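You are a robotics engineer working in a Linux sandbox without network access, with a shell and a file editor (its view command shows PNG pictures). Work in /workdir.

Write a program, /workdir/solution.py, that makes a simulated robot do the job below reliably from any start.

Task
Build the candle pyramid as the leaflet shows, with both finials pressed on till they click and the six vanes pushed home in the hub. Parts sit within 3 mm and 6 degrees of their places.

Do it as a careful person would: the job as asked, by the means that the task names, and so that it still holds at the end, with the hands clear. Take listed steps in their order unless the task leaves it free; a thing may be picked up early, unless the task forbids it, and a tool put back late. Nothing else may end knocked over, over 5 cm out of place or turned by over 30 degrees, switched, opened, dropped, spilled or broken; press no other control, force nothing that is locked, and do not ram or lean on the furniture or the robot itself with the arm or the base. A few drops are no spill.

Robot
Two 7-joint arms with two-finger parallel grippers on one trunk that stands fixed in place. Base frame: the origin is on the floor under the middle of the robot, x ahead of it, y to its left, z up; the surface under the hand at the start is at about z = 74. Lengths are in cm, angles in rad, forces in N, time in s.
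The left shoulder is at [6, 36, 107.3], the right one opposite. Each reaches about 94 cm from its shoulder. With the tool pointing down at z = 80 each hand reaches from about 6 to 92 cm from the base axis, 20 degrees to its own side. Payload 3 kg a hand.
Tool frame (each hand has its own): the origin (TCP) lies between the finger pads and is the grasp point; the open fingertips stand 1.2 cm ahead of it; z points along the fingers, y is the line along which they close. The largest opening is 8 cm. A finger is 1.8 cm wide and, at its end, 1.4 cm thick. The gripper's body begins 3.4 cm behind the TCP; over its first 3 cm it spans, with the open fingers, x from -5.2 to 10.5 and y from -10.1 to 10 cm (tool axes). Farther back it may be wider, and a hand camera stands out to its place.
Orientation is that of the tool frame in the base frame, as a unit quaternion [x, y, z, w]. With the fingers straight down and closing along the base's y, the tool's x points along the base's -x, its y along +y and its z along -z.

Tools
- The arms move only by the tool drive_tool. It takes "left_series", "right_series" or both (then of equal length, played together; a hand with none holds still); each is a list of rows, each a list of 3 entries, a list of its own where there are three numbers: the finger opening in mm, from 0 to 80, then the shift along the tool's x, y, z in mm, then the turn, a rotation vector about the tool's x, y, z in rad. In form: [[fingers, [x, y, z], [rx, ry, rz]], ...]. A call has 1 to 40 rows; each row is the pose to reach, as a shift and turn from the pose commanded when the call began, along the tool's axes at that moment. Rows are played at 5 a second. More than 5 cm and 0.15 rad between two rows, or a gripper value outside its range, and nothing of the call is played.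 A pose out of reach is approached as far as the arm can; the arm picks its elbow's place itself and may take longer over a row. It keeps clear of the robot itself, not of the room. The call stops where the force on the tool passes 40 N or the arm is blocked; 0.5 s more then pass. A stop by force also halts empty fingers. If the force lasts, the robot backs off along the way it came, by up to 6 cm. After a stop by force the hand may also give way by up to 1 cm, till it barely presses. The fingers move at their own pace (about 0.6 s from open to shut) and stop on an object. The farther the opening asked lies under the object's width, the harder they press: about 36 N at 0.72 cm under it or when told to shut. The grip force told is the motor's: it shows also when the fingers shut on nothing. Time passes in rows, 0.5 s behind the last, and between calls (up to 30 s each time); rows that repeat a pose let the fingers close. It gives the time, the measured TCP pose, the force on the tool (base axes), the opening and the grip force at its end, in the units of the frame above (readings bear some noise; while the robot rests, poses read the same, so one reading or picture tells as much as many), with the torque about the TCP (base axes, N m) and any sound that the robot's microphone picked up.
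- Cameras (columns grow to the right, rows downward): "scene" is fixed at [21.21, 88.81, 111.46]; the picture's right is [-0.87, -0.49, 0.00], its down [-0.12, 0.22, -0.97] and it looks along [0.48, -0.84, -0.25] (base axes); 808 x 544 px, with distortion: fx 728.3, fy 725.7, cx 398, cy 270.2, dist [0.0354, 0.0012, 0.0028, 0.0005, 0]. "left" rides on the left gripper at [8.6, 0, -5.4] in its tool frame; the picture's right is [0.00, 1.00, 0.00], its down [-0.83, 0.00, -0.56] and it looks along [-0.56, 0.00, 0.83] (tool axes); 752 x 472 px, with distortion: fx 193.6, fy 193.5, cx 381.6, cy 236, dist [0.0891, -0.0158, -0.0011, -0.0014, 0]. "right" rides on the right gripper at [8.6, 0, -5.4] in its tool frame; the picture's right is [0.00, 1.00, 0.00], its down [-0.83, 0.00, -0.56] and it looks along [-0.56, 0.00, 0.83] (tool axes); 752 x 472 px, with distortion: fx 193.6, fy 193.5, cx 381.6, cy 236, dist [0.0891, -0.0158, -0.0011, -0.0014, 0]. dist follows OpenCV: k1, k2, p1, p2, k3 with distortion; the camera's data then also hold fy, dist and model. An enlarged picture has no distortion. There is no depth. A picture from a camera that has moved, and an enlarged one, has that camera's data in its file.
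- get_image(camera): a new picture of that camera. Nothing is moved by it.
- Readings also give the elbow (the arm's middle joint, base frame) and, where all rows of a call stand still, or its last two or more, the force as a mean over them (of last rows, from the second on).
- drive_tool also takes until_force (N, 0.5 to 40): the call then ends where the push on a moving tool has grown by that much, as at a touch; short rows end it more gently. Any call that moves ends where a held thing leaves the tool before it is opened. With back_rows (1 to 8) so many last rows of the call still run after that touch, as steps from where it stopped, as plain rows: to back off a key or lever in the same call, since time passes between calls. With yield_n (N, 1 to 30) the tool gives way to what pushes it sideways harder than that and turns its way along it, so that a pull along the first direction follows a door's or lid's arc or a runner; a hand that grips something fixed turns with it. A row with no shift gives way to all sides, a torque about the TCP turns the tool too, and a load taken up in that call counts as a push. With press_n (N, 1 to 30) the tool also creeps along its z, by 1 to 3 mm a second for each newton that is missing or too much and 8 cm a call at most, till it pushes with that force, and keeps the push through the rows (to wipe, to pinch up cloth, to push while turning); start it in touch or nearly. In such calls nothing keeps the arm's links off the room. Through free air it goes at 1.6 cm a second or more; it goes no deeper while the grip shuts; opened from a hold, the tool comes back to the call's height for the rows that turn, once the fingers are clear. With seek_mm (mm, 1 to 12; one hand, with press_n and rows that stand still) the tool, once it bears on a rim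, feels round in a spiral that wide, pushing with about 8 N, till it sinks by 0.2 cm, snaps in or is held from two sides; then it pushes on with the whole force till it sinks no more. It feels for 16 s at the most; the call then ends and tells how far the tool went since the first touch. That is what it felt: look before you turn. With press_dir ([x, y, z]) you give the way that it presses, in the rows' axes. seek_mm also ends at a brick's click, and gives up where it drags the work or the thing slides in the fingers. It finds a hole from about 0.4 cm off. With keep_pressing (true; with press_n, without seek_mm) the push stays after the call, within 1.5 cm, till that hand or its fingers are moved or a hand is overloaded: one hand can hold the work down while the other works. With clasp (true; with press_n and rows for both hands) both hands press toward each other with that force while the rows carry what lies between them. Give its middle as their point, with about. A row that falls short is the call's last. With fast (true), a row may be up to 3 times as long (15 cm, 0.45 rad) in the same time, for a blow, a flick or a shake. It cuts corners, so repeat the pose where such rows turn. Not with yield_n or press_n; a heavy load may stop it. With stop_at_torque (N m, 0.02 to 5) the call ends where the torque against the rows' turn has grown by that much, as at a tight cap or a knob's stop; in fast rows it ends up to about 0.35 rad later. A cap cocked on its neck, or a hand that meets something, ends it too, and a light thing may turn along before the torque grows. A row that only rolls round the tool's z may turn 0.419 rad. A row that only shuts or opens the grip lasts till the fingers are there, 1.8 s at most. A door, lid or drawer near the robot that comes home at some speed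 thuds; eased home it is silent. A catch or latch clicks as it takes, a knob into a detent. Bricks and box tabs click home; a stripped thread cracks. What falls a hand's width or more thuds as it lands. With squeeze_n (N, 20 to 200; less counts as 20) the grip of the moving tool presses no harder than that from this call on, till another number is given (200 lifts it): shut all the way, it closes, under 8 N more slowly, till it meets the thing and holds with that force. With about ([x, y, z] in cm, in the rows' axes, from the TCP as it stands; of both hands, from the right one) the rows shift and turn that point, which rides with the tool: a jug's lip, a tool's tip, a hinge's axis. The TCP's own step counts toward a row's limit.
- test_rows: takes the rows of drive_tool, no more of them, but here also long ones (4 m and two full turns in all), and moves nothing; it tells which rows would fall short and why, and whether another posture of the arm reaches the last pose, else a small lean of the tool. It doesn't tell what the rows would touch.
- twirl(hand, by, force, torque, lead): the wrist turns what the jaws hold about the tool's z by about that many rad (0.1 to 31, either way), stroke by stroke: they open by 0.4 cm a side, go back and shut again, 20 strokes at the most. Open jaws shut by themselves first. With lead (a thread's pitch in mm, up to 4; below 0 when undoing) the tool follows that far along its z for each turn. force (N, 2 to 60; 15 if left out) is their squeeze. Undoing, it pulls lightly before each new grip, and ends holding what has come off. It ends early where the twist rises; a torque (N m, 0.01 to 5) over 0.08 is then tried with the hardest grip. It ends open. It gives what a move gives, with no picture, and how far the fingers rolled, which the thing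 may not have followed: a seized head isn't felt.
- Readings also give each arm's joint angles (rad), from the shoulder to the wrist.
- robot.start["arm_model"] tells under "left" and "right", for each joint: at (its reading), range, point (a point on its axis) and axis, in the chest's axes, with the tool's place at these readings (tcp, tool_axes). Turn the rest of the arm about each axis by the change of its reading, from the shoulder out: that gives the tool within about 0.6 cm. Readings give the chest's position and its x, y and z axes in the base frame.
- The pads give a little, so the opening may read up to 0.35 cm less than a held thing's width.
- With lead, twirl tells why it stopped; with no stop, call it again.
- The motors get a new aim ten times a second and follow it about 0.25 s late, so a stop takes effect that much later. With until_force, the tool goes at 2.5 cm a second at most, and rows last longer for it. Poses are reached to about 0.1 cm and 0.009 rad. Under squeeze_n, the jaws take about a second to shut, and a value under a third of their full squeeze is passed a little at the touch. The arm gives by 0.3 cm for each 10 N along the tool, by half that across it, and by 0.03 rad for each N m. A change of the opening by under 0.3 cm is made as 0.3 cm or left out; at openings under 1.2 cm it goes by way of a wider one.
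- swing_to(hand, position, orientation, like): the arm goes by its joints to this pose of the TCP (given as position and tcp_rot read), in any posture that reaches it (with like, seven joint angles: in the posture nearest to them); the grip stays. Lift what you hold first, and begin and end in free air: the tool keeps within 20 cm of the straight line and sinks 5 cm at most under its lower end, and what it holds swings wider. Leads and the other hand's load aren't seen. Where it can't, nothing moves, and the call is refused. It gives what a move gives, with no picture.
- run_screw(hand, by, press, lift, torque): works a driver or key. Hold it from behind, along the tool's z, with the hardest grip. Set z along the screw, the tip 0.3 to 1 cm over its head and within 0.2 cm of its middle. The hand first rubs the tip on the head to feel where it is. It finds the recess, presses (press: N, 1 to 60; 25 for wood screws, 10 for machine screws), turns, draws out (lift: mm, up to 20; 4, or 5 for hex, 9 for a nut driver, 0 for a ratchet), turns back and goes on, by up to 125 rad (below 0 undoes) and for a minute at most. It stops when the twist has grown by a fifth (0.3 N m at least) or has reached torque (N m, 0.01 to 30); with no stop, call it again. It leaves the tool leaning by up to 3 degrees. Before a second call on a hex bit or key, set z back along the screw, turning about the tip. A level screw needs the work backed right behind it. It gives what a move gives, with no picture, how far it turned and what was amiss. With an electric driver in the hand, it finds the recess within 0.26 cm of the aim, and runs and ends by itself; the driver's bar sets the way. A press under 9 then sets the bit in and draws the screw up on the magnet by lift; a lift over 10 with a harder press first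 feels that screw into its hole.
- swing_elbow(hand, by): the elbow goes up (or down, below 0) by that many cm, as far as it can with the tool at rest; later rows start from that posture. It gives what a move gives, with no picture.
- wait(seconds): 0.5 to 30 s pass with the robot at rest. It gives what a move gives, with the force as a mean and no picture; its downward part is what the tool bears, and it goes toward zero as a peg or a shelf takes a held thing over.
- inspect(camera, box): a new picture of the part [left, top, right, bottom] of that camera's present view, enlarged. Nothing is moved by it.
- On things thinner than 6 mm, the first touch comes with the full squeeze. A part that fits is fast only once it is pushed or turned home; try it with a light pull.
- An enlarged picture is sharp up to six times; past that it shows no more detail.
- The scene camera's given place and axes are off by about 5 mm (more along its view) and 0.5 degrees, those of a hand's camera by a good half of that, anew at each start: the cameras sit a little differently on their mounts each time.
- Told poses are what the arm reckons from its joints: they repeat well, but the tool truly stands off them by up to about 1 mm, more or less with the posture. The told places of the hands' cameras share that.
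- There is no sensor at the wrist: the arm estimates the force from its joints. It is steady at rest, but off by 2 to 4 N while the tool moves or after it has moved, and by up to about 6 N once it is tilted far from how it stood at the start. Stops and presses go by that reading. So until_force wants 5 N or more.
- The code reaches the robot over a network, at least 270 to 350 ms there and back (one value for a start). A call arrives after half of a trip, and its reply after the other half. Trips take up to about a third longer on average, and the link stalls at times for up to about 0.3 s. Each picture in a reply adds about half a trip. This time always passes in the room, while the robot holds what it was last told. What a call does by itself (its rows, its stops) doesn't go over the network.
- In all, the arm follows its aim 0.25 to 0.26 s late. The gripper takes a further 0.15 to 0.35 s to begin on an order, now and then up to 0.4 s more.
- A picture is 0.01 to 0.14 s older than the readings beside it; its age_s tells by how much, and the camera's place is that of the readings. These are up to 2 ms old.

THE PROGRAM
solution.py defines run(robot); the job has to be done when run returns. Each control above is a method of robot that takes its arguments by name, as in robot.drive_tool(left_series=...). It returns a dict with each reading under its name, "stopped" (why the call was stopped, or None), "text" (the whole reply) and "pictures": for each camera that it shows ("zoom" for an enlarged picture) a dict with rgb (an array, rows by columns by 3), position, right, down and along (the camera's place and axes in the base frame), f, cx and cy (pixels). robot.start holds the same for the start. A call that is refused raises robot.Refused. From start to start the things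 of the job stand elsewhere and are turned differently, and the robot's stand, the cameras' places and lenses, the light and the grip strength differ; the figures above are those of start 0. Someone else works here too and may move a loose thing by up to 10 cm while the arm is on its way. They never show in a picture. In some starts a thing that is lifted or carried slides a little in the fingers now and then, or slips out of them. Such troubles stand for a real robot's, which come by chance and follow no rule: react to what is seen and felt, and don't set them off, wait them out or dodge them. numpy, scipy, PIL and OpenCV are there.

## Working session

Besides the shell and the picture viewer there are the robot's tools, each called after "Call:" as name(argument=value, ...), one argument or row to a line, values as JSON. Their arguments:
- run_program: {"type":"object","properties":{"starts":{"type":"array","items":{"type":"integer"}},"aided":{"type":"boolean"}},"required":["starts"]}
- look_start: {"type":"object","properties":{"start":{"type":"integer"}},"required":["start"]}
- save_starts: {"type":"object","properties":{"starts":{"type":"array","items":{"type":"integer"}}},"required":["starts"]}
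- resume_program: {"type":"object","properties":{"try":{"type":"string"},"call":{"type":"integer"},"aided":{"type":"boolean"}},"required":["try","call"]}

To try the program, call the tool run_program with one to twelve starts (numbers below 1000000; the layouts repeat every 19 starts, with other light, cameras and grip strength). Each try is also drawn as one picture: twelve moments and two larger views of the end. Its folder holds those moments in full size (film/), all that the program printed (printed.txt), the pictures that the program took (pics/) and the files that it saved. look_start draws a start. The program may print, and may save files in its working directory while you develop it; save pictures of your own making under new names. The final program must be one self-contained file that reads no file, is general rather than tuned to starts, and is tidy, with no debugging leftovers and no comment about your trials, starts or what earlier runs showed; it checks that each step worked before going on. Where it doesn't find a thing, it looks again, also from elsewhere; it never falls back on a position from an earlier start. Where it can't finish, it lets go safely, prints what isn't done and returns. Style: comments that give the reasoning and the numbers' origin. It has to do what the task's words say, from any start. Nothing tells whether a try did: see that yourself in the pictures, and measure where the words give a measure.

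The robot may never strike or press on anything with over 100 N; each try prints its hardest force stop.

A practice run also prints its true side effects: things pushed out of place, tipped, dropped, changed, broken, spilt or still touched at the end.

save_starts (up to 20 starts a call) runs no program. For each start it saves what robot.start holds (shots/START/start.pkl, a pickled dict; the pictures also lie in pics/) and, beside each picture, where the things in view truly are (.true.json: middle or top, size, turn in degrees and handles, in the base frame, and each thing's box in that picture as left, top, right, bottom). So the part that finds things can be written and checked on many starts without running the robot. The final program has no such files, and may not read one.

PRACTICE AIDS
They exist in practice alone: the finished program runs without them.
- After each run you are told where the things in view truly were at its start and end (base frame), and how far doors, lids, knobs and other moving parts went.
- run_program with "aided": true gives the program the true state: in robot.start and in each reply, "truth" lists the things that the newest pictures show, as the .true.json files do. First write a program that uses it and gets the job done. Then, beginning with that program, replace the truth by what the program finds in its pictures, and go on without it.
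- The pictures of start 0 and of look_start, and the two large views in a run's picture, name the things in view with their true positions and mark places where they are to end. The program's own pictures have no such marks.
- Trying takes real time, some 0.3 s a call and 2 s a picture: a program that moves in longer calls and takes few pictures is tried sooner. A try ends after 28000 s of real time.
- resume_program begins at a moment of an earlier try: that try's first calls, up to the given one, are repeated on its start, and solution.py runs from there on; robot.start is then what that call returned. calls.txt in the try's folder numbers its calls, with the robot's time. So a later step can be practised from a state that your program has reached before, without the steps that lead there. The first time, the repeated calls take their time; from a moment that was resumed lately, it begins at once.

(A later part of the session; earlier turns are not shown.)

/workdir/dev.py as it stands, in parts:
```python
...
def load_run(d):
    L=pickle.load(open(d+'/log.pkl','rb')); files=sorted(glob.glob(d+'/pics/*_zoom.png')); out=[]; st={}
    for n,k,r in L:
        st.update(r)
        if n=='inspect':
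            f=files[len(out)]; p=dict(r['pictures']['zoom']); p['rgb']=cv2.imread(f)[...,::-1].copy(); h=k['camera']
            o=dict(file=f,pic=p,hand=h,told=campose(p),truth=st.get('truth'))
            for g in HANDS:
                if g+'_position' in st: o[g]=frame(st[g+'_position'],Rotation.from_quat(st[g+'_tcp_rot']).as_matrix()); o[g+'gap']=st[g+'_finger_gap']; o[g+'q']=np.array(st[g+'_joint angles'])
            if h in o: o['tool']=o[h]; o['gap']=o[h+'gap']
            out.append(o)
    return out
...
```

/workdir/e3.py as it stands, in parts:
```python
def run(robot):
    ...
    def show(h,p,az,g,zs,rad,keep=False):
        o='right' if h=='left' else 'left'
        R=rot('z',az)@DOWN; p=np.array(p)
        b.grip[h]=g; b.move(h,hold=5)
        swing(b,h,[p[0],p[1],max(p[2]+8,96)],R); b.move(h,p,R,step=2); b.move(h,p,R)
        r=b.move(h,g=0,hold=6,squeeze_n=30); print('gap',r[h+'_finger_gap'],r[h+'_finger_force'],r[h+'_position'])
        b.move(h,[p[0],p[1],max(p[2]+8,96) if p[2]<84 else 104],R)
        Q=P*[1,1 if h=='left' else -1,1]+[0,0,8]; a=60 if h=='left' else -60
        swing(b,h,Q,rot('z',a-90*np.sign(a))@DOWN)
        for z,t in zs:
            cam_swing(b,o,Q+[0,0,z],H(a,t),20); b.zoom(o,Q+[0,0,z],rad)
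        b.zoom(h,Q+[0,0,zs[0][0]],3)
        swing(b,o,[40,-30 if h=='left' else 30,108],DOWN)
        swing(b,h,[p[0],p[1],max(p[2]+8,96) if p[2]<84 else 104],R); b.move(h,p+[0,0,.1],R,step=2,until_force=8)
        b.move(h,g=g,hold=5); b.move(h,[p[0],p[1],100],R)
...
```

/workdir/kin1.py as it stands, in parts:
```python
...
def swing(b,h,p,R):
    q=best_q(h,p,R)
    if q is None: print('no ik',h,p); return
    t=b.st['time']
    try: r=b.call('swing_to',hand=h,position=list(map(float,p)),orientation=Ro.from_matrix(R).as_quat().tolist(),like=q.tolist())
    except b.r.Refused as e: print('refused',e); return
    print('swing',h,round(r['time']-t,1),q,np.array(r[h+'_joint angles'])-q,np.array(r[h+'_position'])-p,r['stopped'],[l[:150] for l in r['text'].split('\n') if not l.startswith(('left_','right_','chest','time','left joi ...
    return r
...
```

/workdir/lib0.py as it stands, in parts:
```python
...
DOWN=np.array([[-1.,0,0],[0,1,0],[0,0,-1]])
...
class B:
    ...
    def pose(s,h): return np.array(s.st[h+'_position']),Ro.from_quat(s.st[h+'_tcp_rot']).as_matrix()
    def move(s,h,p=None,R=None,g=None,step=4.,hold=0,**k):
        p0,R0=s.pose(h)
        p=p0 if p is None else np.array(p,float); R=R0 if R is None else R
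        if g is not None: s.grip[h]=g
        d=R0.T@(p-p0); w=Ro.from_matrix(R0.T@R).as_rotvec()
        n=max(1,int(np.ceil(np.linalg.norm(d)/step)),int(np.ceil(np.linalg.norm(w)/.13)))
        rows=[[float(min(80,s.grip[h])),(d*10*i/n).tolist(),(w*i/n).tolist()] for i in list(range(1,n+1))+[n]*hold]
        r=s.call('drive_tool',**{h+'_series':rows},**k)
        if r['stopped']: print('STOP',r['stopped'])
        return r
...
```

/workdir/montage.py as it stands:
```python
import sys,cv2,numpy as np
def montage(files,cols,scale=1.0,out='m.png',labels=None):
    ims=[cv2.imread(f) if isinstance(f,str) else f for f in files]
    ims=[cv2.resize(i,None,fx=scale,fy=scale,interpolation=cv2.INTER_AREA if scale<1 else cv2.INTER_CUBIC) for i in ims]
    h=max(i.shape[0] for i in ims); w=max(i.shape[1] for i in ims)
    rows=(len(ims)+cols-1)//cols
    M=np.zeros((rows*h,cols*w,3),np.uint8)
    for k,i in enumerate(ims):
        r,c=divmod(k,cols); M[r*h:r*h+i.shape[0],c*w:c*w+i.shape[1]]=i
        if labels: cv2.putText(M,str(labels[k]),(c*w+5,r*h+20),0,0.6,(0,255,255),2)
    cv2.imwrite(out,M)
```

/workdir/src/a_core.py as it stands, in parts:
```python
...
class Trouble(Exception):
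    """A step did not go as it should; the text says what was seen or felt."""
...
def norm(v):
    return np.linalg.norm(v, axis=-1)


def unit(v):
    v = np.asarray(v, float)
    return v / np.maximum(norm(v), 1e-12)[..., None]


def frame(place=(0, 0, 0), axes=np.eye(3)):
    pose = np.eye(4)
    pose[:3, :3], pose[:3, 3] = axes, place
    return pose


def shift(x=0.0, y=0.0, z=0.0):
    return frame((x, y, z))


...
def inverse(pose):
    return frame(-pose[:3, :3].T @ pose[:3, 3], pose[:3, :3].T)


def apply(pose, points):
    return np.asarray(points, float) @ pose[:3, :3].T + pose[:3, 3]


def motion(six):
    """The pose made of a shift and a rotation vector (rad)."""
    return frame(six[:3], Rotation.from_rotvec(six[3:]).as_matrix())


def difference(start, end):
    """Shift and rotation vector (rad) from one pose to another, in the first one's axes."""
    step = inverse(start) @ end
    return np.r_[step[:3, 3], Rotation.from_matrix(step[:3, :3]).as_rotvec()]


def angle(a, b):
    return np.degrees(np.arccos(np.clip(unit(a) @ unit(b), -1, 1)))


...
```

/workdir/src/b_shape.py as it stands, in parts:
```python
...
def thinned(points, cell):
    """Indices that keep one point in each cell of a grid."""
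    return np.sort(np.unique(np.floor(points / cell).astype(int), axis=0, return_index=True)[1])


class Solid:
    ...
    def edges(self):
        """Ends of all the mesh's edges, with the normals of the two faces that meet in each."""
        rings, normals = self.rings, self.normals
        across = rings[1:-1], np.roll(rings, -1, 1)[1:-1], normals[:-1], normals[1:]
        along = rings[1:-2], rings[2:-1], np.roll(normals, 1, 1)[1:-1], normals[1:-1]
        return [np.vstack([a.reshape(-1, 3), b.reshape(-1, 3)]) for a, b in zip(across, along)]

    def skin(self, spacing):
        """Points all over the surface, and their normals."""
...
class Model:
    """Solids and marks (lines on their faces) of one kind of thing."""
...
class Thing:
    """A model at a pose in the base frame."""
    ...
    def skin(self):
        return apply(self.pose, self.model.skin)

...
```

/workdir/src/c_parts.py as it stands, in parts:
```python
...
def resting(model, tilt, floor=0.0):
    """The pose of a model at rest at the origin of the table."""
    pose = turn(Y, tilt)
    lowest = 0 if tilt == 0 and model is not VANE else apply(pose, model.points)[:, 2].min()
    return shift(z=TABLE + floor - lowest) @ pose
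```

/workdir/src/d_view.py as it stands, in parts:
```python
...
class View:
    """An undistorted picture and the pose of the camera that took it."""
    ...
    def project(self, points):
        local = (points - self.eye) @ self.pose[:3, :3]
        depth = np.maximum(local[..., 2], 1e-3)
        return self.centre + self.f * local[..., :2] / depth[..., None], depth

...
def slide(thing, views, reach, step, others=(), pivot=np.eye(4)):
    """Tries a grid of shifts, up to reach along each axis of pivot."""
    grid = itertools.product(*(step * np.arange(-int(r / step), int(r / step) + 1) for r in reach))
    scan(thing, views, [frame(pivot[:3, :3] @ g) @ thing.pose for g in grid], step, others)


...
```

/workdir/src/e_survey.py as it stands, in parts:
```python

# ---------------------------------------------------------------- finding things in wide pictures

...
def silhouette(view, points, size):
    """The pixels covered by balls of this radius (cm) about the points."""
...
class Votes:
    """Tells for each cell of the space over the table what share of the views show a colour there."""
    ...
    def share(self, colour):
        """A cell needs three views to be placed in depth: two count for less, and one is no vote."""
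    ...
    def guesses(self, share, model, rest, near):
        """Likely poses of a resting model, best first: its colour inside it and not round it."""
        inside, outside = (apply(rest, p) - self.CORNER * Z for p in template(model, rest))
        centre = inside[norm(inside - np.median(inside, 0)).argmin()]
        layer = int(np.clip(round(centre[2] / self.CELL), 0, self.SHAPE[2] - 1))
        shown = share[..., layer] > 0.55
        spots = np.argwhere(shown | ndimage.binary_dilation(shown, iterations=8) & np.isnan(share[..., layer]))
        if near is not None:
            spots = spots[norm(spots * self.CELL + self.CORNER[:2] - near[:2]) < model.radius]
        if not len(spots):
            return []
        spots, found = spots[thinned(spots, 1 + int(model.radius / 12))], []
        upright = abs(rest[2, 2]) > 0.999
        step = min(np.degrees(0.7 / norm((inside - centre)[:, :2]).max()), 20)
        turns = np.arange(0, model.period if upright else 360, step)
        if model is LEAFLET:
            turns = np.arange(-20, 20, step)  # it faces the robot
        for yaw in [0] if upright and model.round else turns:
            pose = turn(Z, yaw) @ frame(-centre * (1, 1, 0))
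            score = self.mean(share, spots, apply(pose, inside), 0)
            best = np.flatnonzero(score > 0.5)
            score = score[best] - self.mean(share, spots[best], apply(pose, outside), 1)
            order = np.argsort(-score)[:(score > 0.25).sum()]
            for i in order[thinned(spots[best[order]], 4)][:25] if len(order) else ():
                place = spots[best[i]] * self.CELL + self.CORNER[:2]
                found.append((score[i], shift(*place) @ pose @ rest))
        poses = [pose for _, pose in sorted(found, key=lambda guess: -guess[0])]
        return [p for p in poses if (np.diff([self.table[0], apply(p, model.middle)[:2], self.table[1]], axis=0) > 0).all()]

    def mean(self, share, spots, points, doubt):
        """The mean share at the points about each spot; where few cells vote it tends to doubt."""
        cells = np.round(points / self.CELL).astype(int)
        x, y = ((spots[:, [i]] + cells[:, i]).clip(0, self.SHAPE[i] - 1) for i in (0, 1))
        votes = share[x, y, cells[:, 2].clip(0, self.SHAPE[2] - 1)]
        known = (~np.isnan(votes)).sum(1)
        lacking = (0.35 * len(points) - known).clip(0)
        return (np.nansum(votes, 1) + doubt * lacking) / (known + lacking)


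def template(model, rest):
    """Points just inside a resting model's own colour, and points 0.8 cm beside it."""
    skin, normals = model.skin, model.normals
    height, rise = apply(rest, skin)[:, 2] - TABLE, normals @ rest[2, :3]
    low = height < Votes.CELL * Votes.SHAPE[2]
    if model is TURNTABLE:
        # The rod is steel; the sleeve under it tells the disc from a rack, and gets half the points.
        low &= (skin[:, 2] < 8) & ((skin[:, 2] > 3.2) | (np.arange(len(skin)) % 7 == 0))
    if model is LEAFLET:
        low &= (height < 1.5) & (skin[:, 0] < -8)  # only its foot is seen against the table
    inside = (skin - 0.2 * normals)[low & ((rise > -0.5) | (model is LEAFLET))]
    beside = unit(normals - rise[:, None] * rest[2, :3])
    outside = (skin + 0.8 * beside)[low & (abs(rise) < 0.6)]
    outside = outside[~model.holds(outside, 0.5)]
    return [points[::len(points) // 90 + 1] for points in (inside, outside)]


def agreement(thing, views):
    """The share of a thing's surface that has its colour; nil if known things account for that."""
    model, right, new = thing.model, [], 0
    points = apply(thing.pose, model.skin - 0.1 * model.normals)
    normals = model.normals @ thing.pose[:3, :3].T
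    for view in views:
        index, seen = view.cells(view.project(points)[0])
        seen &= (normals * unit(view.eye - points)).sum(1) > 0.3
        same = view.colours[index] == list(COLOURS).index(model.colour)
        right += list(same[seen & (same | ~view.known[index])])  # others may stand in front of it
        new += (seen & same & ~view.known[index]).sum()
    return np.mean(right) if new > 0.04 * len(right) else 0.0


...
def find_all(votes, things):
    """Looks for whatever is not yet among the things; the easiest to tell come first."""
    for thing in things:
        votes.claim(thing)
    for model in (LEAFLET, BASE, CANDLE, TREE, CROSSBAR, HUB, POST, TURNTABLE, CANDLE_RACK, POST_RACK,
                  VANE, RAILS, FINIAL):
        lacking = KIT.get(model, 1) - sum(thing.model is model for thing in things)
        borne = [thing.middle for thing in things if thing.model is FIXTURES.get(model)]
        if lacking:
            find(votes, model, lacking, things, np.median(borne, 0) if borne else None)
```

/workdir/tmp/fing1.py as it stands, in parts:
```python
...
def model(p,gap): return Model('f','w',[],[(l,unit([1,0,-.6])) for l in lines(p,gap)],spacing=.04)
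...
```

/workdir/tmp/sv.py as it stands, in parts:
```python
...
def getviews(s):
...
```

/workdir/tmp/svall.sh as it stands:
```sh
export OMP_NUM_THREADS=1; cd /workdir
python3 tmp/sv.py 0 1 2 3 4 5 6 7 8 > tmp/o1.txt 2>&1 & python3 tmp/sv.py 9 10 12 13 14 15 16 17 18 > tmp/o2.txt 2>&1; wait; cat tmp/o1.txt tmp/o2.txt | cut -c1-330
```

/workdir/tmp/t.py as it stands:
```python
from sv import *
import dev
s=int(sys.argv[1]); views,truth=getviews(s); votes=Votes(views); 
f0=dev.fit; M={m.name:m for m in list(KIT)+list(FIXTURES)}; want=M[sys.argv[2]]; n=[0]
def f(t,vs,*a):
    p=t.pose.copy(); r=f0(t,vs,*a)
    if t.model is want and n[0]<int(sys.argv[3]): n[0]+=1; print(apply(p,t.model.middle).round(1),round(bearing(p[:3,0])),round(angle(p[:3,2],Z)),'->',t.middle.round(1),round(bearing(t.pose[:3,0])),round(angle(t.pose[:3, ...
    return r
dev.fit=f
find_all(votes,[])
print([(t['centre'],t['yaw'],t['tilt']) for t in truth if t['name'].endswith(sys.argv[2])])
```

```bash
cd /workdir; export OMP_NUM_THREADS=1; (python3 tmp/t.py 3 turntable 3;  python3 tmp/t.py 18 turntable 3; python3 tmp/t.py 17 turntable 3) > tmp/o1.txt & (python3 tmp/t.py 12 turntable 3; python3 tmp/t.py 2 turntable 3;python3 tmp/t.py 15 turntable 3 ) > tmp/o2.txt; wait; cat tmp/o1.txt tmp/o2.txt; python3 -c "
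from dev import *
a,b=template(TURNTABLE,resting(TURNTABLE,0)); print(np.histogram(a[:,2],range(9))[0],np.histogram(b[:,2],range(9))[0])"
```

```text
[73.4 34.6 82.6] -27 2 -> [73.5 34.5 82.4] -28 3 0.41 0.81
[73.  33.  81.7] -2 19 -> [72.8 33.  81.5] -2 20 0.26 0.73
[73.1 29.5 82.6] 86 1 -> [73.2 29.6 82.4] 89 2 0.35 0.8
[([73.4, 8.0, 82.3], 54.0, 0)]
[67.4 38.1 81.6] -23 13 -> [67.4 38.2 81.5] -24 14 0.25 0.65
[67.2 40.  81.9] -31 8 -> [67.3 40.  81.7] -32 10 0.24 0.6
[68.9 39.2 82.4] 53 6 -> [68.8 39.1 82.2] 52 6 0.27 0.75
[([63.6, 26.8, 81.8], 79.0, 22)]
[49.1 47.8 82.3] 41 8 -> [49.3 48.  82.1] 44 11 0.35 0.77
[49.6 47.8 81.8] -150 21 -> [49.7 47.9 81.9] -151 20 0.58 0.91
[73.3 35.6 82.5] -58 6 -> [73.4 35.6 82.6] -58 5 0.26 0.78
[([48.6, 48.4, 81.8], 176.0, 20)]
[76.6 26.  80.5] 5 48 -> [76.7 26.  80.4] 3 47 0.24 0.86
[73.5 29.6 82.6] 58 2 -> [73.5 29.6 82.3] 58 3 0.41 0.82
[73.1 29.3 81.9] 29 5 -> [73.3 29.4 82.1] 31 5 0.32 0.79
[([49.0, 21.2, 82.3], 2.0, 0)]
[68.5 34.3 82.6] 61 5 -> [68.5 34.2 82.2] 61 4 0.31 0.74
[68.5 33.2 81.5] -2 13 -> [68.5 33.3 81.2] -3 15 0.22 0.72
[52.7 17.2 81.8] -89 21 -> [52.6 17.1 81.7] -86 21 0.32 0.92
[([61.7, 20.4, 81.9], -110.0, 23)]
[68.3 35.7 82.5] -59 6 -> [68.5 35.5 82.5] -58 6 0.19 0.73
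[69.  33.5 82. ] 41 10 -> [69.1 33.7 81.8] 40 10 0.28 0.7
[68.2 39.6 82.5] -28 6 -> [68.2 39.6 82.5] -33 5 0.23 0.7
[([71.5, 23.8, 83.5], 167.0, 3)]
[ 1  1 28  7 13 10 13  9] [ 1  0 10  8 16 12 16 10]
```

```bash
cd /workdir; python3 - <<'E'
s=open('src/e_survey.py').read()
def rep(a,b):
    global s
    assert a in s,a
    s=s.replace(a,b)
rep("apply(pose, inside), 0)","apply(pose, inside), 0, 0.35 if model in FIXTURES else 1)")
rep("apply(pose, outside), 1)","apply(pose, outside), 1, 0.35)")
rep('''    def mean(self, share, spots, points, doubt):
        """The mean share at the points about each spot; where few cells vote it tends to doubt."""''','''    def mean(self, share, spots, points, doubt, quorum):
        """The mean share at the points about each spot; doubt fills up the votes to the quorum."""''')
rep("(0.35 * len(points) - known)","(quorum * len(points) - known)")
rep('''        shown = share[..., layer] > 0.55
        spots = np.argwhere(shown | ndimage.binary_dilation(shown, iterations=8) & np.isnan(share[..., layer]))
''','''        spots = np.argwhere(ndimage.binary_dilation(share[..., layer] > 0.55, iterations=1 + 5 * (model is RAILS)))
''')
open('src/e_survey.py','w').write(s)
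E
bash tmp/svall.sh
```

```text
0 6s  | fin [[50, -7], [48, -43]]
1 8s  | fin [[55, -42], [83, -23]]
2 13s MISSING turntable 0/1; OFF candle e=0.6 t0 y0; OFF candle e=0.6 t0 y0; | fin [[43, -28], [41, -30]]
3 10s MISSING turntable 0/1; | fin [[79, -6], [71, -5]]
4 8s OFF candle e=0.5 t0 y0; | fin [[73, -50], [84, -34]]
5 5s tree 0.48 | fin [[59, 14], [65, -25]]
6 7s  | fin [[45, -27], [71, -19]]
7 9s finial 0.48 | fin [[88, -19], [89, -30]]
8 6s  | fin [[67, -30], [71, -39]]
9 5s  | fin [[50, -8], [71, -27]]
10 5s  | fin [[71, -10], [85, 4]]
12 10s MISSING turntable 0/1; | fin [[43, -21], [67, -29]]
13 7s candle 0.44 | fin [[44, -27], [62, -35]]
14 14s  | fin [[49, 4], [82, -4]]
15 11s MISSING turntable 0/1; candle 0.47 | fin [[61, -31], [66, -24]]
16 7s  | fin [[62, -26], [67, -43]]
17 14s OFF turntable e=1.2 t0 y0; | fin [[70, -25], [74, -4]]
18 11s MISSING turntable 0/1; | fin [[60, -37], [40, -10]]
```

```bash
cd /workdir; export OMP_NUM_THREADS=1; cat > tmp/t1.py <<'E'
from sv import *
ims=[]
for s in (3,12,18):
    views,truth=getviews(s); votes=Votes(views); c=np.array([t['centre'] for t in truth if 'turnt' in t['name']][0])
    sh=votes.share('pale'); i,j=np.round((c[:2]-votes.CORNER[:2])/.5).astype(int)
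    ims.append(np.hstack([cv2.resize((np.nan_to_num(sh[i-16:i+16,j-16:j+16,k])*255).astype(np.uint8),None,fx=5,fy=5,interpolation=0) for k in (0,3,5,7,9,11,13,15)]))
    if s==3:
        rest=resting(TURNTABLE,0); a,b=(apply(rest,p)-votes.CORNER*Z for p in template(TURNTABLE,rest)); sp=np.array([[i,j]])
        print(votes.mean(sh,sp,a,0,1),votes.mean(sh,sp,b,1,.35), a[norm(a-np.median(a,0)).argmin()])
        print([apply(p,TURNTABLE.middle).round(0).tolist() for p in votes.guesses(sh,TURNTABLE,rest,None)[:12]])
cv2.imwrite('tmp/m.png',np.vstack(ims))
E
python3 tmp/t1.py
```

```text
[0.971] [0.732] [0.362 0.194 4.094]
[]
```

View /workdir/tmp/m.png

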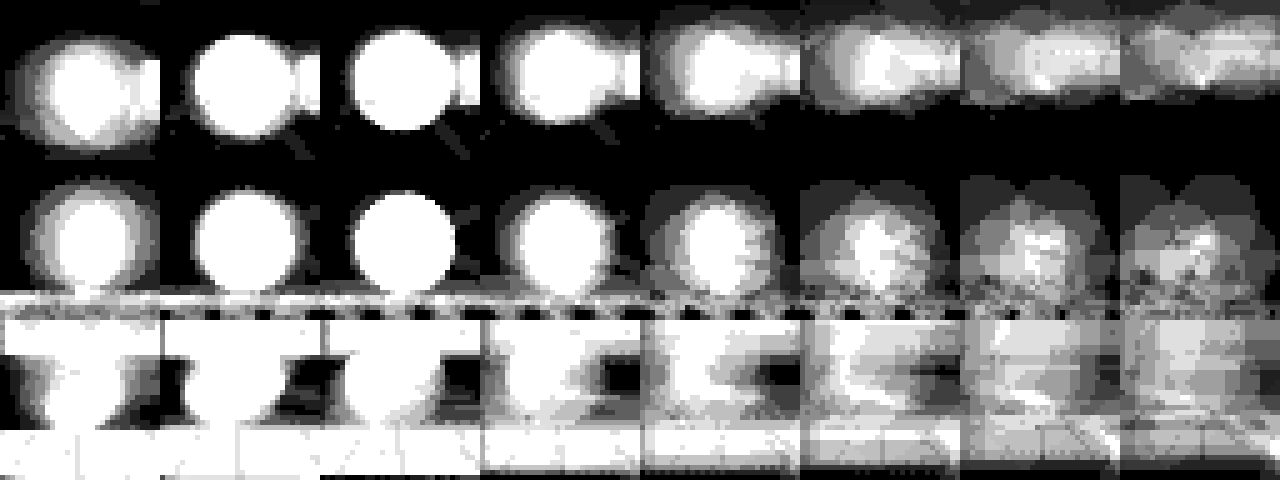

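```bash
cd /workdir; python3 - <<'E'
s=open('src/e_survey.py').read()
def rep(a,b):
    global s
    assert a in s,a
    s=s.replace(a,b)
rep("0.35 if model in FIXTURES else 1)","0.5)")
rep("apply(pose, outside), 1, 0.35)","apply(pose, outside), 1)")
rep("apply(pose, inside), 0, 0.5)","apply(pose, inside), 0)")
rep('''    def mean(self, share, spots, points, doubt, quorum):
        """The mean share at the points about each spot; doubt fills up the votes to the quorum."""''','''    def mean(self, share, spots, points, doubt):
        """The mean share at the points about each spot; where under half vote, doubt fills in."""''')
rep("(quorum * len(points) - known)","(0.5 * len(points) - known)")
rep("iterations=1 + 5 * (model is RAILS)))","iterations=round(min(model.radius, 6))))")
rep('''        # The rod is steel; the sleeve under it tells the disc from a rack, and gets half the points.
        low &= (skin[:, 2] < 8) & ((skin[:, 2] > 3.2) | (np.arange(len(skin)) % 7 == 0))
''','''        low &= skin[:, 2] < 3  # the spindle is seen against the disc, so it tells nothing
''')
rep("POST, TURNTABLE, CANDLE_RACK, POST_RACK,","POST, CANDLE_RACK, POST_RACK, TURNTABLE,")
open('src/e_survey.py','w').write(s)
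E
bash tmp/svall.sh
```

```text
0 7s  | fin [[50, -7], [48, -43]]
1 9s  | fin [[55, -42], [83, -23]]
2 12s OFF candle e=0.6 t0 y0; OFF candle e=0.6 t0 y0; | fin [[43, -28], [41, -30]]
3 6s  | fin [[79, -6], [71, -5]]
4 9s OFF candle e=0.5 t0 y0; | fin [[73, -50], [69, -16]]
5 5s tree 0.48 | fin [[59, 14], [65, -25]]
6 8s  | fin [[45, -27], [71, -19]]
7 9s finial 0.48 vane rails[-0.2  0.6]-4 | fin [[88, -19], [89, -30]]
8 6s  | fin [[67, -30], [71, -39]]
9 5s  | fin [[50, -8], [71, -27]]
10 6s vane rails[-0.  2.]-0 | fin [[71, -10], [85, 4]]
12 8s vane rails[-0.1 -2.8]0 | fin [[43, -21], [67, -29]]
13 7s candle 0.44 | fin [[44, -27], [62, -35]]
14 17s  | fin [[49, 4], [82, -4]]
15 8s candle 0.47 | fin [[61, -31], [66, -24]]
16 9s  | fin [[62, -26], [67, -43]]
17 18s OFF turntable e=1.2 t0 y0; | fin [[70, -25], [74, -4]]
18 10s  | fin [[60, -37], [40, -10]]
```

```bash
cd /workdir
python3 - <<'E'
s=open('src/e_survey.py').read()
s=s.replace("new > 0.04 * len(right)","new > (0.04 if model in FIXTURES else 0.2) * len(right)")
open('src/e_survey.py','w').write(s)
E
cat > src/f_arm.py <<'E'


# ---------------------------------------------------------------- the arms' reach and bulk

# Link lengths and joint ranges are those of robot.start["arm_model"]; the left arm counts its
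# twisting joints the other way round.
SHOULDER = {hand: np.array([6, 36 * SIDE[hand], 107.3]) for hand in HANDS}
UPPER_ARM, FOREARM, WRIST = np.array([(8.25, 0, 31.6), (-8.25, 0, 38.4), (-8.8, 0, 20.7)])
SIGNS = {"left": np.array([-1, 1, -1, 1, -1, 1, -1]), "right": np.ones(7)}
LOWEST = np.array([-2.86, -1.727, -2.86, 0.105, -2.86, -0.575, -3.647])
HIGHEST = np.array([2.86, 1.727, 2.86, 3.036, 2.86, 3.124, 2.076])


def bend(a):
    c, s, o = np.cos(a), np.sin(a), 0 * a
    return np.stack([c, o, s, o, o + 1, o, -s, o, c], -1).reshape(np.shape(a) + (3, 3))


def twist(a):
    c, s, o = np.cos(a), np.sin(a), 0 * a
    return np.stack([c, -s, o, s, c, o, o, o, o + 1], -1).reshape(np.shape(a) + (3, 3))


def chain(hand, joints):
    """Elbow, wrist, and the tool's place and axes, for joint angles (rad)."""
    q = np.moveaxis(joints * SIGNS[hand], -1, 0)
    axes = twist(q[0]) @ bend(q[1]) @ twist(q[2])
    elbow = SHOULDER[hand] + axes @ UPPER_ARM
    axes = axes @ bend(q[3])
    wrist = elbow + axes @ FOREARM
    axes = axes @ twist(q[4]) @ bend(q[5])
    return elbow, wrist, wrist + axes @ WRIST, axes @ twist(q[6])


def postures(hand, tool):
    """Joint angles that reach a pose: the last joint is tried in steps, the others follow from it."""
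    q7 = np.linspace(LOWEST[6], HIGHEST[6], 240) * SIGNS[hand][6]
    axes6 = tool[:3, :3] @ twist(-q7)
    reach = tool[:3, 3] - SHOULDER[hand] - axes6 @ WRIST
    a, b, found = norm(UPPER_ARM), norm(FOREARM), []
    with np.errstate(invalid="ignore"):  # what is out of reach becomes NaN, and drops out below
        q4 = np.arccos((norm(reach) ** 2 - a * a - b * b) / (2 * a * b)) + np.radians(angle(UPPER_ARM, FOREARM))
        reach4, reach6 = bend(-q4) @ UPPER_ARM + FOREARM, np.einsum("nji,nj->ni", axes6, reach)
        either_way = np.arccos(reach4[:, 2] / np.hypot(reach6[:, 0], reach6[:, 2]))
    for way in (1, -1):
        q6 = (np.arctan2(-reach6[:, 0], reach6[:, 2]) + way * either_way + 1.5) % (2 * np.pi) - 1.5
        axes5 = axes6 @ bend(-q6)
        reach5 = np.einsum("nji,nj->ni", axes5, reach) / reach4[:, :1]
        q5 = np.arctan2(-reach5[:, 1], reach5[:, 0])
        axes3 = axes5 @ twist(-q5) @ bend(-q4)
        for s in (1, -1):
            q1 = np.arctan2(s * axes3[:, 1, 2], s * axes3[:, 0, 2])
            q3 = np.arctan2(s * axes3[:, 2, 1], -s * axes3[:, 2, 0])
            found.append(np.c_[q1, s * np.arccos(axes3[:, 2, 2].clip(-1, 1)), q3, q4, q5, q6, q7])
    joints = np.vstack(found) * SIGNS[hand]
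    return joints[((joints > LOWEST + 0.06) & (joints < HIGHEST - 0.06)).all(1)]


def strain(hand, joints):
    """How awkward postures are: a low or stretched elbow, twisted links, joints near their ends."""
    ends = np.minimum(joints - LOWEST, HIGHEST - joints)
    return (0.12 * (140 - chain(hand, joints)[0][..., 2]) + 0.4 * abs(joints[..., [0, 2, 4]]).sum(-1)
            + 30 * ((0.45 - ends).clip(0) ** 2).sum(-1) + 30 * (0.9 - joints[..., 3]).clip(0) ** 2)


def nearest(hand, tool, joints, within=np.inf):
    """The posture for a pose that is next to the given one, if there is one within so many rad."""
    found = postures(hand, tool)
    apart = norm(found - joints)
    return found[apart.argmin()] if len(found) and apart.min() < within else None


def segment_distance(points, start, end):
    share = ((points - start) @ (end - start) / max(norm(end - start) ** 2, 1e-9)).clip(0, 1)
    return norm(points - start - share[:, None] * (end - start))


def limbs(hand, joints):
    """Upper arm, forearm and wrist as (start, end, radius)."""
    elbow, wrist, place, axes = chain(hand, joints)
    return [(SHOULDER[hand], elbow, 8), (elbow, wrist, 7), (wrist, place - 20.7 * axes[:, 2], 5.5)]


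class Gripper:
    """A hand as boxes with rounded edges, measured in side views from the other hand."""

    # Ranges along the tool's x, y and z, and the radius added all round.
    FINGER = np.array([(-0.9, 0.9, 0, 1.45, -0.55, 1.2, 0), (-1.05, 1.05, 0.8, 2.1, -1.4, -0.55, 0),
                       (-1.05, 1.05, 0.9, 2.65, -3.4, -1.4, 0)])
    BODY = np.array([(-2.1, 2.1, -10.1, 10.1, -6, -3.35, 0), (-5.2, -2, -2, 2, -7.8, -4, 0),
                     (-2.7, 2.7, -9.6, 9.6, -14.5, -6.5, 0.5), (0, 0, 0, 0, -22, -13, 4.6),
                     (3, 7, 0, 0, -9, -7.2, 0.7), (9.2, 9.2, 0, 0, -6.3, -6.3, 2)])
    WANTED = np.r_[[0.12] * 6, 0.3, 0.3, 0.5, 0.7, 0.4, 0.4]  # least room round each box

    def __init__(self, pose, gap):
        finger = self.FINGER + (0, 0, gap / 2, gap / 2, 0, 0, 0)
        boxes = np.vstack([finger, finger * (1, 1, -1, -1, 1, 1, 1), self.BODY])
        self.pose, self.radii = pose, boxes[:, 6]
        self.centres = (boxes[:, 0:6:2] + boxes[:, 1:6:2]) / 2
        self.halves = abs(boxes[:, 0:6:2] - self.centres)

    def room(self, points):
        """By how much the nearest point is farther off than wanted."""
        local = apply(inverse(self.pose), points)
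        local = local[(abs(local - (3, 0, -12)) < (13, 15, 19)).all(1)]
        outside = abs(local[:, None] - self.centres) - self.halves
        distance = norm(outside.clip(0)) + outside.max(-1).clip(None, 0)
        return (distance - self.radii - self.WANTED).min(initial=5)

    def room_along(self, direction):
        """The least coordinate along a direction that the hand takes up, with the room it wants."""
        extent = self.halves @ abs(direction @ self.pose[:3, :3]) + self.radii + self.WANTED
        return (apply(self.pose, self.centres) @ direction - extent).min()

    def hides(self, points, eye):
        """Which points the fingers or the palm hide."""
        points, eye = (apply(inverse(self.pose), p) for p in (points, eye))
        ray = (eye - points + 1e-9)[:, None]
        a, b = ((self.centres[:8] + s * self.halves[:8] - points[:, None]) / ray for s in (1, -1))
        return (np.minimum(a, b).max(2).clip(0) < np.maximum(a, b).min(2).clip(None, 1)).any(1)

    @property
    def skin(self):
        points = []
        for centre, half, radius in zip(self.centres, self.halves, self.radii):
            grid = np.array(list(itertools.product(
                *(np.linspace(-h, h, int(2.5 * h) + 2) for h in half + radius))))
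            grid = grid[np.isclose(abs(grid), half + radius).any(1)]
            core = grid.clip(-half, half)
            points.append(centre + core + radius * unit(grid - core))
        return apply(self.pose, np.vstack(points))


def arm_skin(hand, joints):
    ball = unit([p for p in itertools.product(range(-2, 3), repeat=3) if max(map(abs, p)) == 2])
    return np.vstack([centre + radius * ball for start, end, radius in limbs(hand, joints)
                      for centre in np.linspace(start, end, 9)])


class Obstacles:
    """What an arm has to keep clear of: points on things, the table, and the walls at its edges."""

    SILL = 6.5  # a window sill juts out this far from the wall on the right

    def __init__(self, points, table):
        self.points = np.vstack([np.zeros((1, 3))] + points)
        self.coarse = self.points[thinned(self.points, 1.5)]
        self.planes = [(Z, TABLE), (-X, -table[1, 0]), (Y, table[0, 1] + self.SILL)]
        self.tree = cKDTree(self.points)

    def hand_room(self, tool, gap):
        gripper = Gripper(tool, gap)
        near = self.points[norm(self.points - apply(tool, -8 * Z)) < 20]
        return min(gripper.room(near), *(gripper.room_along(n) - d for n, d in self.planes))

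    def arm_room(self, hand, joints):
        """Like hand_room; an arm wants 1.5 cm, as its elbow wanders a little by itself."""
        room = []
        for start, end, radius in limbs(hand, joints):
            room.append(segment_distance(self.coarse, start, end).min() - radius)
            room += [end @ n - d - radius for n, d in self.planes]
        return min(room) - 1.5

    def load_room(self, skin):
        return min(self.tree.query(skin[::len(skin) // 250 + 1], distance_upper_bound=6)[0].min(),
                   *((skin @ n).min() - d for n, d in self.planes))

    def posture(self, hand, tool, also=()):
        """(cost, joints) of the easiest free posture for a pose; it has to lead on to these others."""
        found = postures(hand, tool)
        if len(found):
            found = found[np.argsort(strain(hand, found))]
            found = found[thinned(found, 0.25)][:8]
        best = np.inf, None
        for joints in found:
            cost = strain(hand, joints)
            if cost > best[0]:
                break
            onward = [nearest(hand, pose, joints, 0.9) for pose in also]
            if all(q is not None for q in onward):
                room = self.arm_room(hand, joints)
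                cost = max(strain(hand, q) for q in onward + [joints]) + max(4 - room, 0)
                if room > 0 and cost < best[0]:
                    best = cost, joints
        return best
E
cat > src/g_robot.py <<'E'


# ---------------------------------------------------------------- moving and looking

# A hand's camera in the tool frame, as the task gives it.
MOUNT = frame((8.6, 0, -5.4), np.c_[Y, unit((-0.8275, 0, -0.5615)), unit((-0.5615, 0, 0.8275))])
PICTURE = np.array([752, 472])

# Edges of a finger that its camera sees well (y from the pad's face), measured in enlarged pictures.
FINGER_LINES = np.array([
    (0.835, 0.947, 0.89, 0.835, 0.947, -0.36), (0.835, 1.442, 0.84, 0.835, 1.442, -0.31),
    (0.835, 0.15, 1.05, 0.835, 1.1, 1.05), (0.7, 0.803, -0.51, -0.75, 0.803, -0.51),
    (-0.835, 0.1, -0.51, -0.835, 0.6, -0.51), (0.94, 1.578, -0.66, 0.94, 2.444, -1.96),
    (0.94, 2.555, -2.26, 0.94, 2.555, -2.96), (-0.99, 0.884, -0.61, -0.99, 1.436, -1.66)]).reshape(-1, 2, 3)
OPEN_FINGERS = Model("fingers", "white", [], [
    (line, unit((1, 0, -0.6))) for line in
    [*(FINGER_LINES + 3.995 * Y), *(FINGER_LINES + 3.995 * Y) * (1, -1, 1),
     np.array([(1.35, -5, -3.345), (1.35, 5, -3.345)])]], spacing=0.04)


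def straight(start, end, step):
    """Poses along a straight way, at most step (cm) and 0.13 rad apart, without the first."""
    six = difference(start, end)
    count = int(max(norm(six[:3]) / step, norm(six[3:]) / 0.13)) + 1
    return [start @ motion(six * (i + 1) / count) for i in range(count)]


def parking(hand):
    """High up in front of the shoulder: out of the other arm's way, and clear of the wall."""
    return shift(36, 34 * SIDE[hand], TABLE + 34) @ DOWN


class Arms:
    """The robot, what it holds, and the things that it knows of."""

    def __init__(self, robot):
        self.robot, self.readings = robot, dict(robot.start)
        self.opening = {hand: 8.0 for hand in HANDS}
        self.mount = {hand: MOUNT for hand in HANDS}
        self.offset = {hand: np.eye(4) for hand in HANDS}  # from the rounded reading to the tool
        self.load = {}  # hand: (thing, its pose in the tool frame)
        self.things = []
        self.table = np.array([(20, -57), (94, 57)], float)  # a cautious guess, till it is seen

    # ---- readings

    def call(self, name, **arguments):
        reply = getattr(self.robot, name)(**arguments)
        self.readings.update(reply)
        self.follow()
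        return reply

    def follow(self):
        for hand, (thing, grasp) in self.load.items():
            self.put(thing, self.tool(hand) @ grasp)

    def put(self, thing, pose):
        """Gives a thing a new pose; what is fitted to it goes along."""
        change = pose @ inverse(thing.pose)
        thing.pose = pose
        for other in self.things:
            if other.seat is thing:
                self.put(other, change @ other.pose)

    def told(self, hand):
        axes = Rotation.from_quat(self.readings[hand + "_tcp_rot"]).as_matrix()
        return frame(self.readings[hand + "_position"], axes)

    def tool(self, hand):
        return self.told(hand) @ self.offset[hand]

    def joints(self, hand):
        return np.array(self.readings[hand + "_joint angles"])

    def gap(self, hand):
        return self.readings[hand + "_finger_gap"]

    def gripper(self, hand):
        return Gripper(self.tool(hand), self.gap(hand))

    def obstacles(self, without=(), arm=None):
        """All known things but these, and one of the arms as it stands."""
        points = [thing.skin for thing in self.things if thing not in without]
        if arm:
            points += [self.gripper(arm).skin, arm_skin(arm, self.joints(arm))]
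        return Obstacles(points, self.table)

    # ---- short moves

    def drive(self, hand, poses, **options):
        """Plays poses as rows; gives the reply of the last call."""
        for first in range(0, len(poses), 40):
            steps = [difference(self.tool(hand), pose) for pose in poses[first:first + 40]]
            rows = [[10 * self.opening[hand], (10 * s[:3]).tolist(), s[3:].tolist()] for s in steps]
            reply = self.call("drive_tool", **{hand + "_series": rows}, **options)
            if reply["stopped"]:
                break
        return reply

    def move(self, hand, pose, step=3.0, **options):
        """A straight move through free air."""
        reply = self.drive(hand, straight(self.tool(hand), pose, step), **options)
        if norm(difference(self.tool(hand), pose)[:3]) > 0.7:
            raise Trouble(f"the {hand} hand fell short ({reply['stopped']})")

    def settle(self, hand, pose, within=0.02):
        """Moves, and makes up for what the arm falls short by."""
        for _ in range(4):
            self.move(hand, pose, 1.5)
            if norm(difference(self.tool(hand), pose) * (1, 1, 1, 5, 5, 5)) < within:
                break

    def fingers(self, hand, opening, **options):
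        self.opening[hand] = float(np.clip(opening, 0, 8))
        self.drive(hand, [self.tool(hand)] * 3, **options)

    # ---- long moves

    def travel(self, hand, goal, posture=None):
        """Takes the tool to a pose: up as far as needed, across by the joints, and down."""
        thing, grasp = self.load.get(hand, (None, None))
        obstacles = self.obstacles([thing], OTHER[hand])
        start, joints, gap = self.tool(hand), self.joints(hand), self.gap(hand)
        posture = obstacles.posture(hand, goal)[1] if posture is None else posture
        if posture is None:
            raise Trouble(f"the {hand} hand has no posture for {goal[:3, 3].round()}")

        def room(tool):
            load = obstacles.load_room(apply(tool @ grasp, thing.model.skin)) if thing else np.inf
            return min(obstacles.hand_room(tool, gap), load - 0.15)

        def ladder(pose, at):
            """Ever higher poses over one, drawn in a little toward the shoulder, with their postures."""
            inward, least, rungs = unit((SHOULDER[hand] - pose[:3, 3]) * (1, 1, 0)), min(room(pose), 0), []
            for slope in (0, 0.4, 1):
                q = at
                for height in range(0, 27, 2):
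                    tool = frame(height * (Z + slope * inward)) @ pose
                    q = nearest(hand, tool, q, 0.6) if height else q
                    if q is None or room(tool) < least - 0.05:
                        break
                    if height % 4 == 0 and (height or not slope) and room(tool) > 1.5:
                        rungs.append((height * (1 + slope), tool, q))
            return rungs

        line = straight(start, goal, 1)
        if len(line) < 9 and nearest(hand, goal, joints, 0.6) is not None and norm(posture - joints) < 0.9 \
                and min(map(room, line)) > min(room(start), room(goal), 0.3) - 0.05:
            return self.move(hand, goal)
        ways = sorted(itertools.product(ladder(start, joints), ladder(goal, posture)),
                      key=lambda way: way[0][0] + way[1][0])
        homely = obstacles.posture(hand, parking(hand) @ shift(x=-6))[1]
        for between in [[]] + [[homely]] * (homely is not None):
            for (up, first, q1), (down, _, q2) in ways:
                stops = [q1] + between + [q2]
                path = np.vstack([np.linspace(a, b, int(abs(a - b).max() / 0.07) + 2)
                                  for a, b in zip(stops, stops[1:])])
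                if all(room(frame(*chain(hand, q)[2:])) > 1.4 and obstacles.arm_room(hand, q) > 0
                       for q in path[np.argsort(np.arange(len(path)) % 5, kind="stable")]):
                    if up:
                        self.move(hand, first)
                    for stop in stops[1:]:
                        self.sweep(hand, stop)
                    return self.move(hand, goal) if down else None
        raise Trouble(f"the {hand} arm has no free way to {goal[:3, 3].round()}")

    def sweep(self, hand, joints, halvings=2):
        """Goes straight by the joints, in pieces that keep within what swing_to allows."""
        path = np.linspace(self.joints(hand), joints, 21)
        places, axes = chain(hand, path)[2:]
        sag = places[[0, -1], 2].min() - places[:, 2].min()
        if not halvings or sag < 4 and segment_distance(places, places[0], places[-1]).max() < 17:
            try:
                reply = self.call("swing_to", hand=hand, position=places[-1].tolist(), like=joints.tolist(),
                                  orientation=Rotation.from_matrix(axes[-1]).as_quat().tolist())
            except self.robot.Refused:
                if not halvings:
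                    return self.drive(hand, [frame(*pose) for pose in zip(places, axes)])
            else:
                if norm(self.tool(hand)[:3, 3] - places[-1]) > 1:
                    raise Trouble(f"the {hand} arm was stopped on its way ({reply['stopped']})")
                return None
        self.sweep(hand, path[10], halvings - 1)
        return self.sweep(hand, joints, halvings - 1)

    def park(self, hand):
        if norm(difference(self.tool(hand), parking(hand))) > 1:
            self.travel(hand, parking(hand))

    # ---- pictures

    def picture(self, hand, box):
        picture = self.robot.inspect(camera=hand, box=[int(edge) for edge in box])["pictures"]["zoom"]
        left, _, right = np.linalg.svd(np.c_[picture["right"], picture["down"], picture["along"]])
        tool = frame(picture["position"], left @ right) @ inverse(MOUNT)
        self.offset[hand] = inverse(self.told(hand)) @ tool  # a picture tells the pose more finely
        self.follow()
        return View(picture, tool @ self.mount[hand])

    def close_view(self, hand, points):
        """An enlarged picture that just takes in these points."""
        lens = self.robot.start["pictures"][hand]
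        local = apply(inverse(self.tool(hand) @ self.mount[hand]), points)
        rays = local[:, :2] / local[:, 2:].clip(1)
        rays *= 1 + 0.07 * norm(rays)[:, None].clip(0, 1.3) ** 2  # the lens's distortion, roughly
        pixels = (lens["f"] * rays + (lens["cx"], lens["cy"])).clip(0, PICTURE)
        size = PICTURE * np.clip(((np.ptp(pixels, axis=0) + 16) / PICTURE).max(), 1 / 6, 1)
        corner = ((pixels.min(0) + pixels.max(0) - size) / 2).clip(0, PICTURE - size)
        return self.picture(hand, np.r_[corner, corner + size])

    def wide_view(self, hand):
        view = self.picture(hand, np.r_[0, 0, PICTURE])
        mask, gripper = np.zeros(view.blind.shape, np.uint8), self.gripper(hand)
        for centre, half in zip(gripper.centres[:7], gripper.halves[:7] + 0.1):
            corners = apply(gripper.pose, centre + half * np.array(list(itertools.product((1, -1), repeat=3))))
            cv2.fillConvexPoly(mask, cv2.convexHull(view.project(corners)[0].clip(-2e4, 2e4).astype(np.int32)), 1)
        view.blind = (mask > 0) | silhouette(view, self.gripper(OTHER[hand]).skin, 0.8)
        return view

    def calibrate(self, hand):
        """Finds how the camera really sits, from the open fingers; gives the share of edges that fit."""
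        self.fingers(hand, 8)
        views = [self.picture(hand, (left, 285, left + 200, 411)) for left in (170, 393)]
        for view in views:
            view.pose, view.eye = MOUNT, MOUNT[:3, 3]
        fingers = Thing(OPEN_FINGERS, np.eye(4))
        slide(fingers, views, (0.9, 0.7, 0.9), 0.1)
        share = fit(fingers, views, [0.5] * 6, 0.2)
        self.mount[hand] = inverse(fingers.pose) @ MOUNT
        return share
E
cat e3.py | head -50; grep -h -i "sound\|click\|heard" -r runs/*/printed.txt | sort | uniq -c | head -5
```

```text
def run(robot):
    b=B(robot)
    H=lambda az,t=56: rot('z',az)@rot('y',-t)@DOWN
    P=np.array([60,15,100.])
    swing(b,'left',P,DOWN)
    cam_swing(b,'right',P+[0,0,8],H(60),42)
    for az,g in ((60,80),(-30,80),(-30,20),(-120,20)):
        b.grip['left']=g; b.move('left',hold=5)
        swing(b,'left',P,rot('z',az)@DOWN)
        b.zoom('right',P+[0,0,11],15)
        if az==60 or g==20: b.zoom('right',P+[0,0,3],4)
    swing(b,'left',P,DOWN)
    cam_swing(b,'right',P+[0,0,-1],H(60),20)
    for az,g in ((60,30),(-30,30)):
        b.grip['left']=g; b.move('left',hold=5)
        swing(b,'left',P,rot('z',az)@DOWN)
        b.zoom('right',P+[0,0,1.5],3)
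    def show(h,p,az,g,zs,rad,keep=False):
        o='right' if h=='left' else 'left'
        R=rot('z',az)@DOWN; p=np.array(p)
        b.grip[h]=g; b.move(h,hold=5)
        swing(b,h,[p[0],p[1],max(p[2]+8,96)],R); b.move(h,p,R,step=2); b.move(h,p,R)
        r=b.move(h,g=0,hold=6,squeeze_n=30); print('gap',r[h+'_finger_gap'],r[h+'_finger_force'],r[h+'_position'])
        b.move(h,[p[0],p[1],max(p[2]+8,96) if p[2]<84 else 104],R)
        Q=P*[1,1 if h=='left' else -1,1]+[0,0,8]; a=60 if h=='left' else -60
        swing(b,h,Q,rot('z',a-90*np.sign(a))@DOWN)
        for z,t in zs:
            cam_swing(b,o,Q+[0,0,z],H(a,t),20); b.zoom(o,Q+[0,0,z],rad)
        b.zoom(h,Q+[0,0,zs[0][0]],3)
        swing(b,o,[40,-30 if h=='left' else 30,108],DOWN)
        swing(b,h,[p[0],p[1],max(p[2]+8,96) if p[2]<84 else 104],R); b.move(h,p+[0,0,.1],R,step=2,until_force=8)
        b.move(h,g=g,hold=5); b.move(h,[p[0],p[1],100],R)
    swing(b,'right',[40,-30,108],DOWN)
    show('left',[48.9,37.9,77.6],0,50,[(-1,56)],3)
    show('left',[56.4,18,79.3],0,40,[(-2,56)],3)
    show('left',[73.5,30,87.3],90,40,[(-10,56),(-6,56),(-1,56)],3)
    show('left',[73.4,8,89.3],0,40,[(-13.5,56),(-8,56),(-14,85)],3.5)
    swing(b,'left',[40,30,108],DOWN)
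    show('right',[71.0,-5.4,75.4],0,50,[(0,56),(0,95)],2)
    show('right',[77.9,-17.7,75.6],90,75,[(0,56),(0,95)],2)
```

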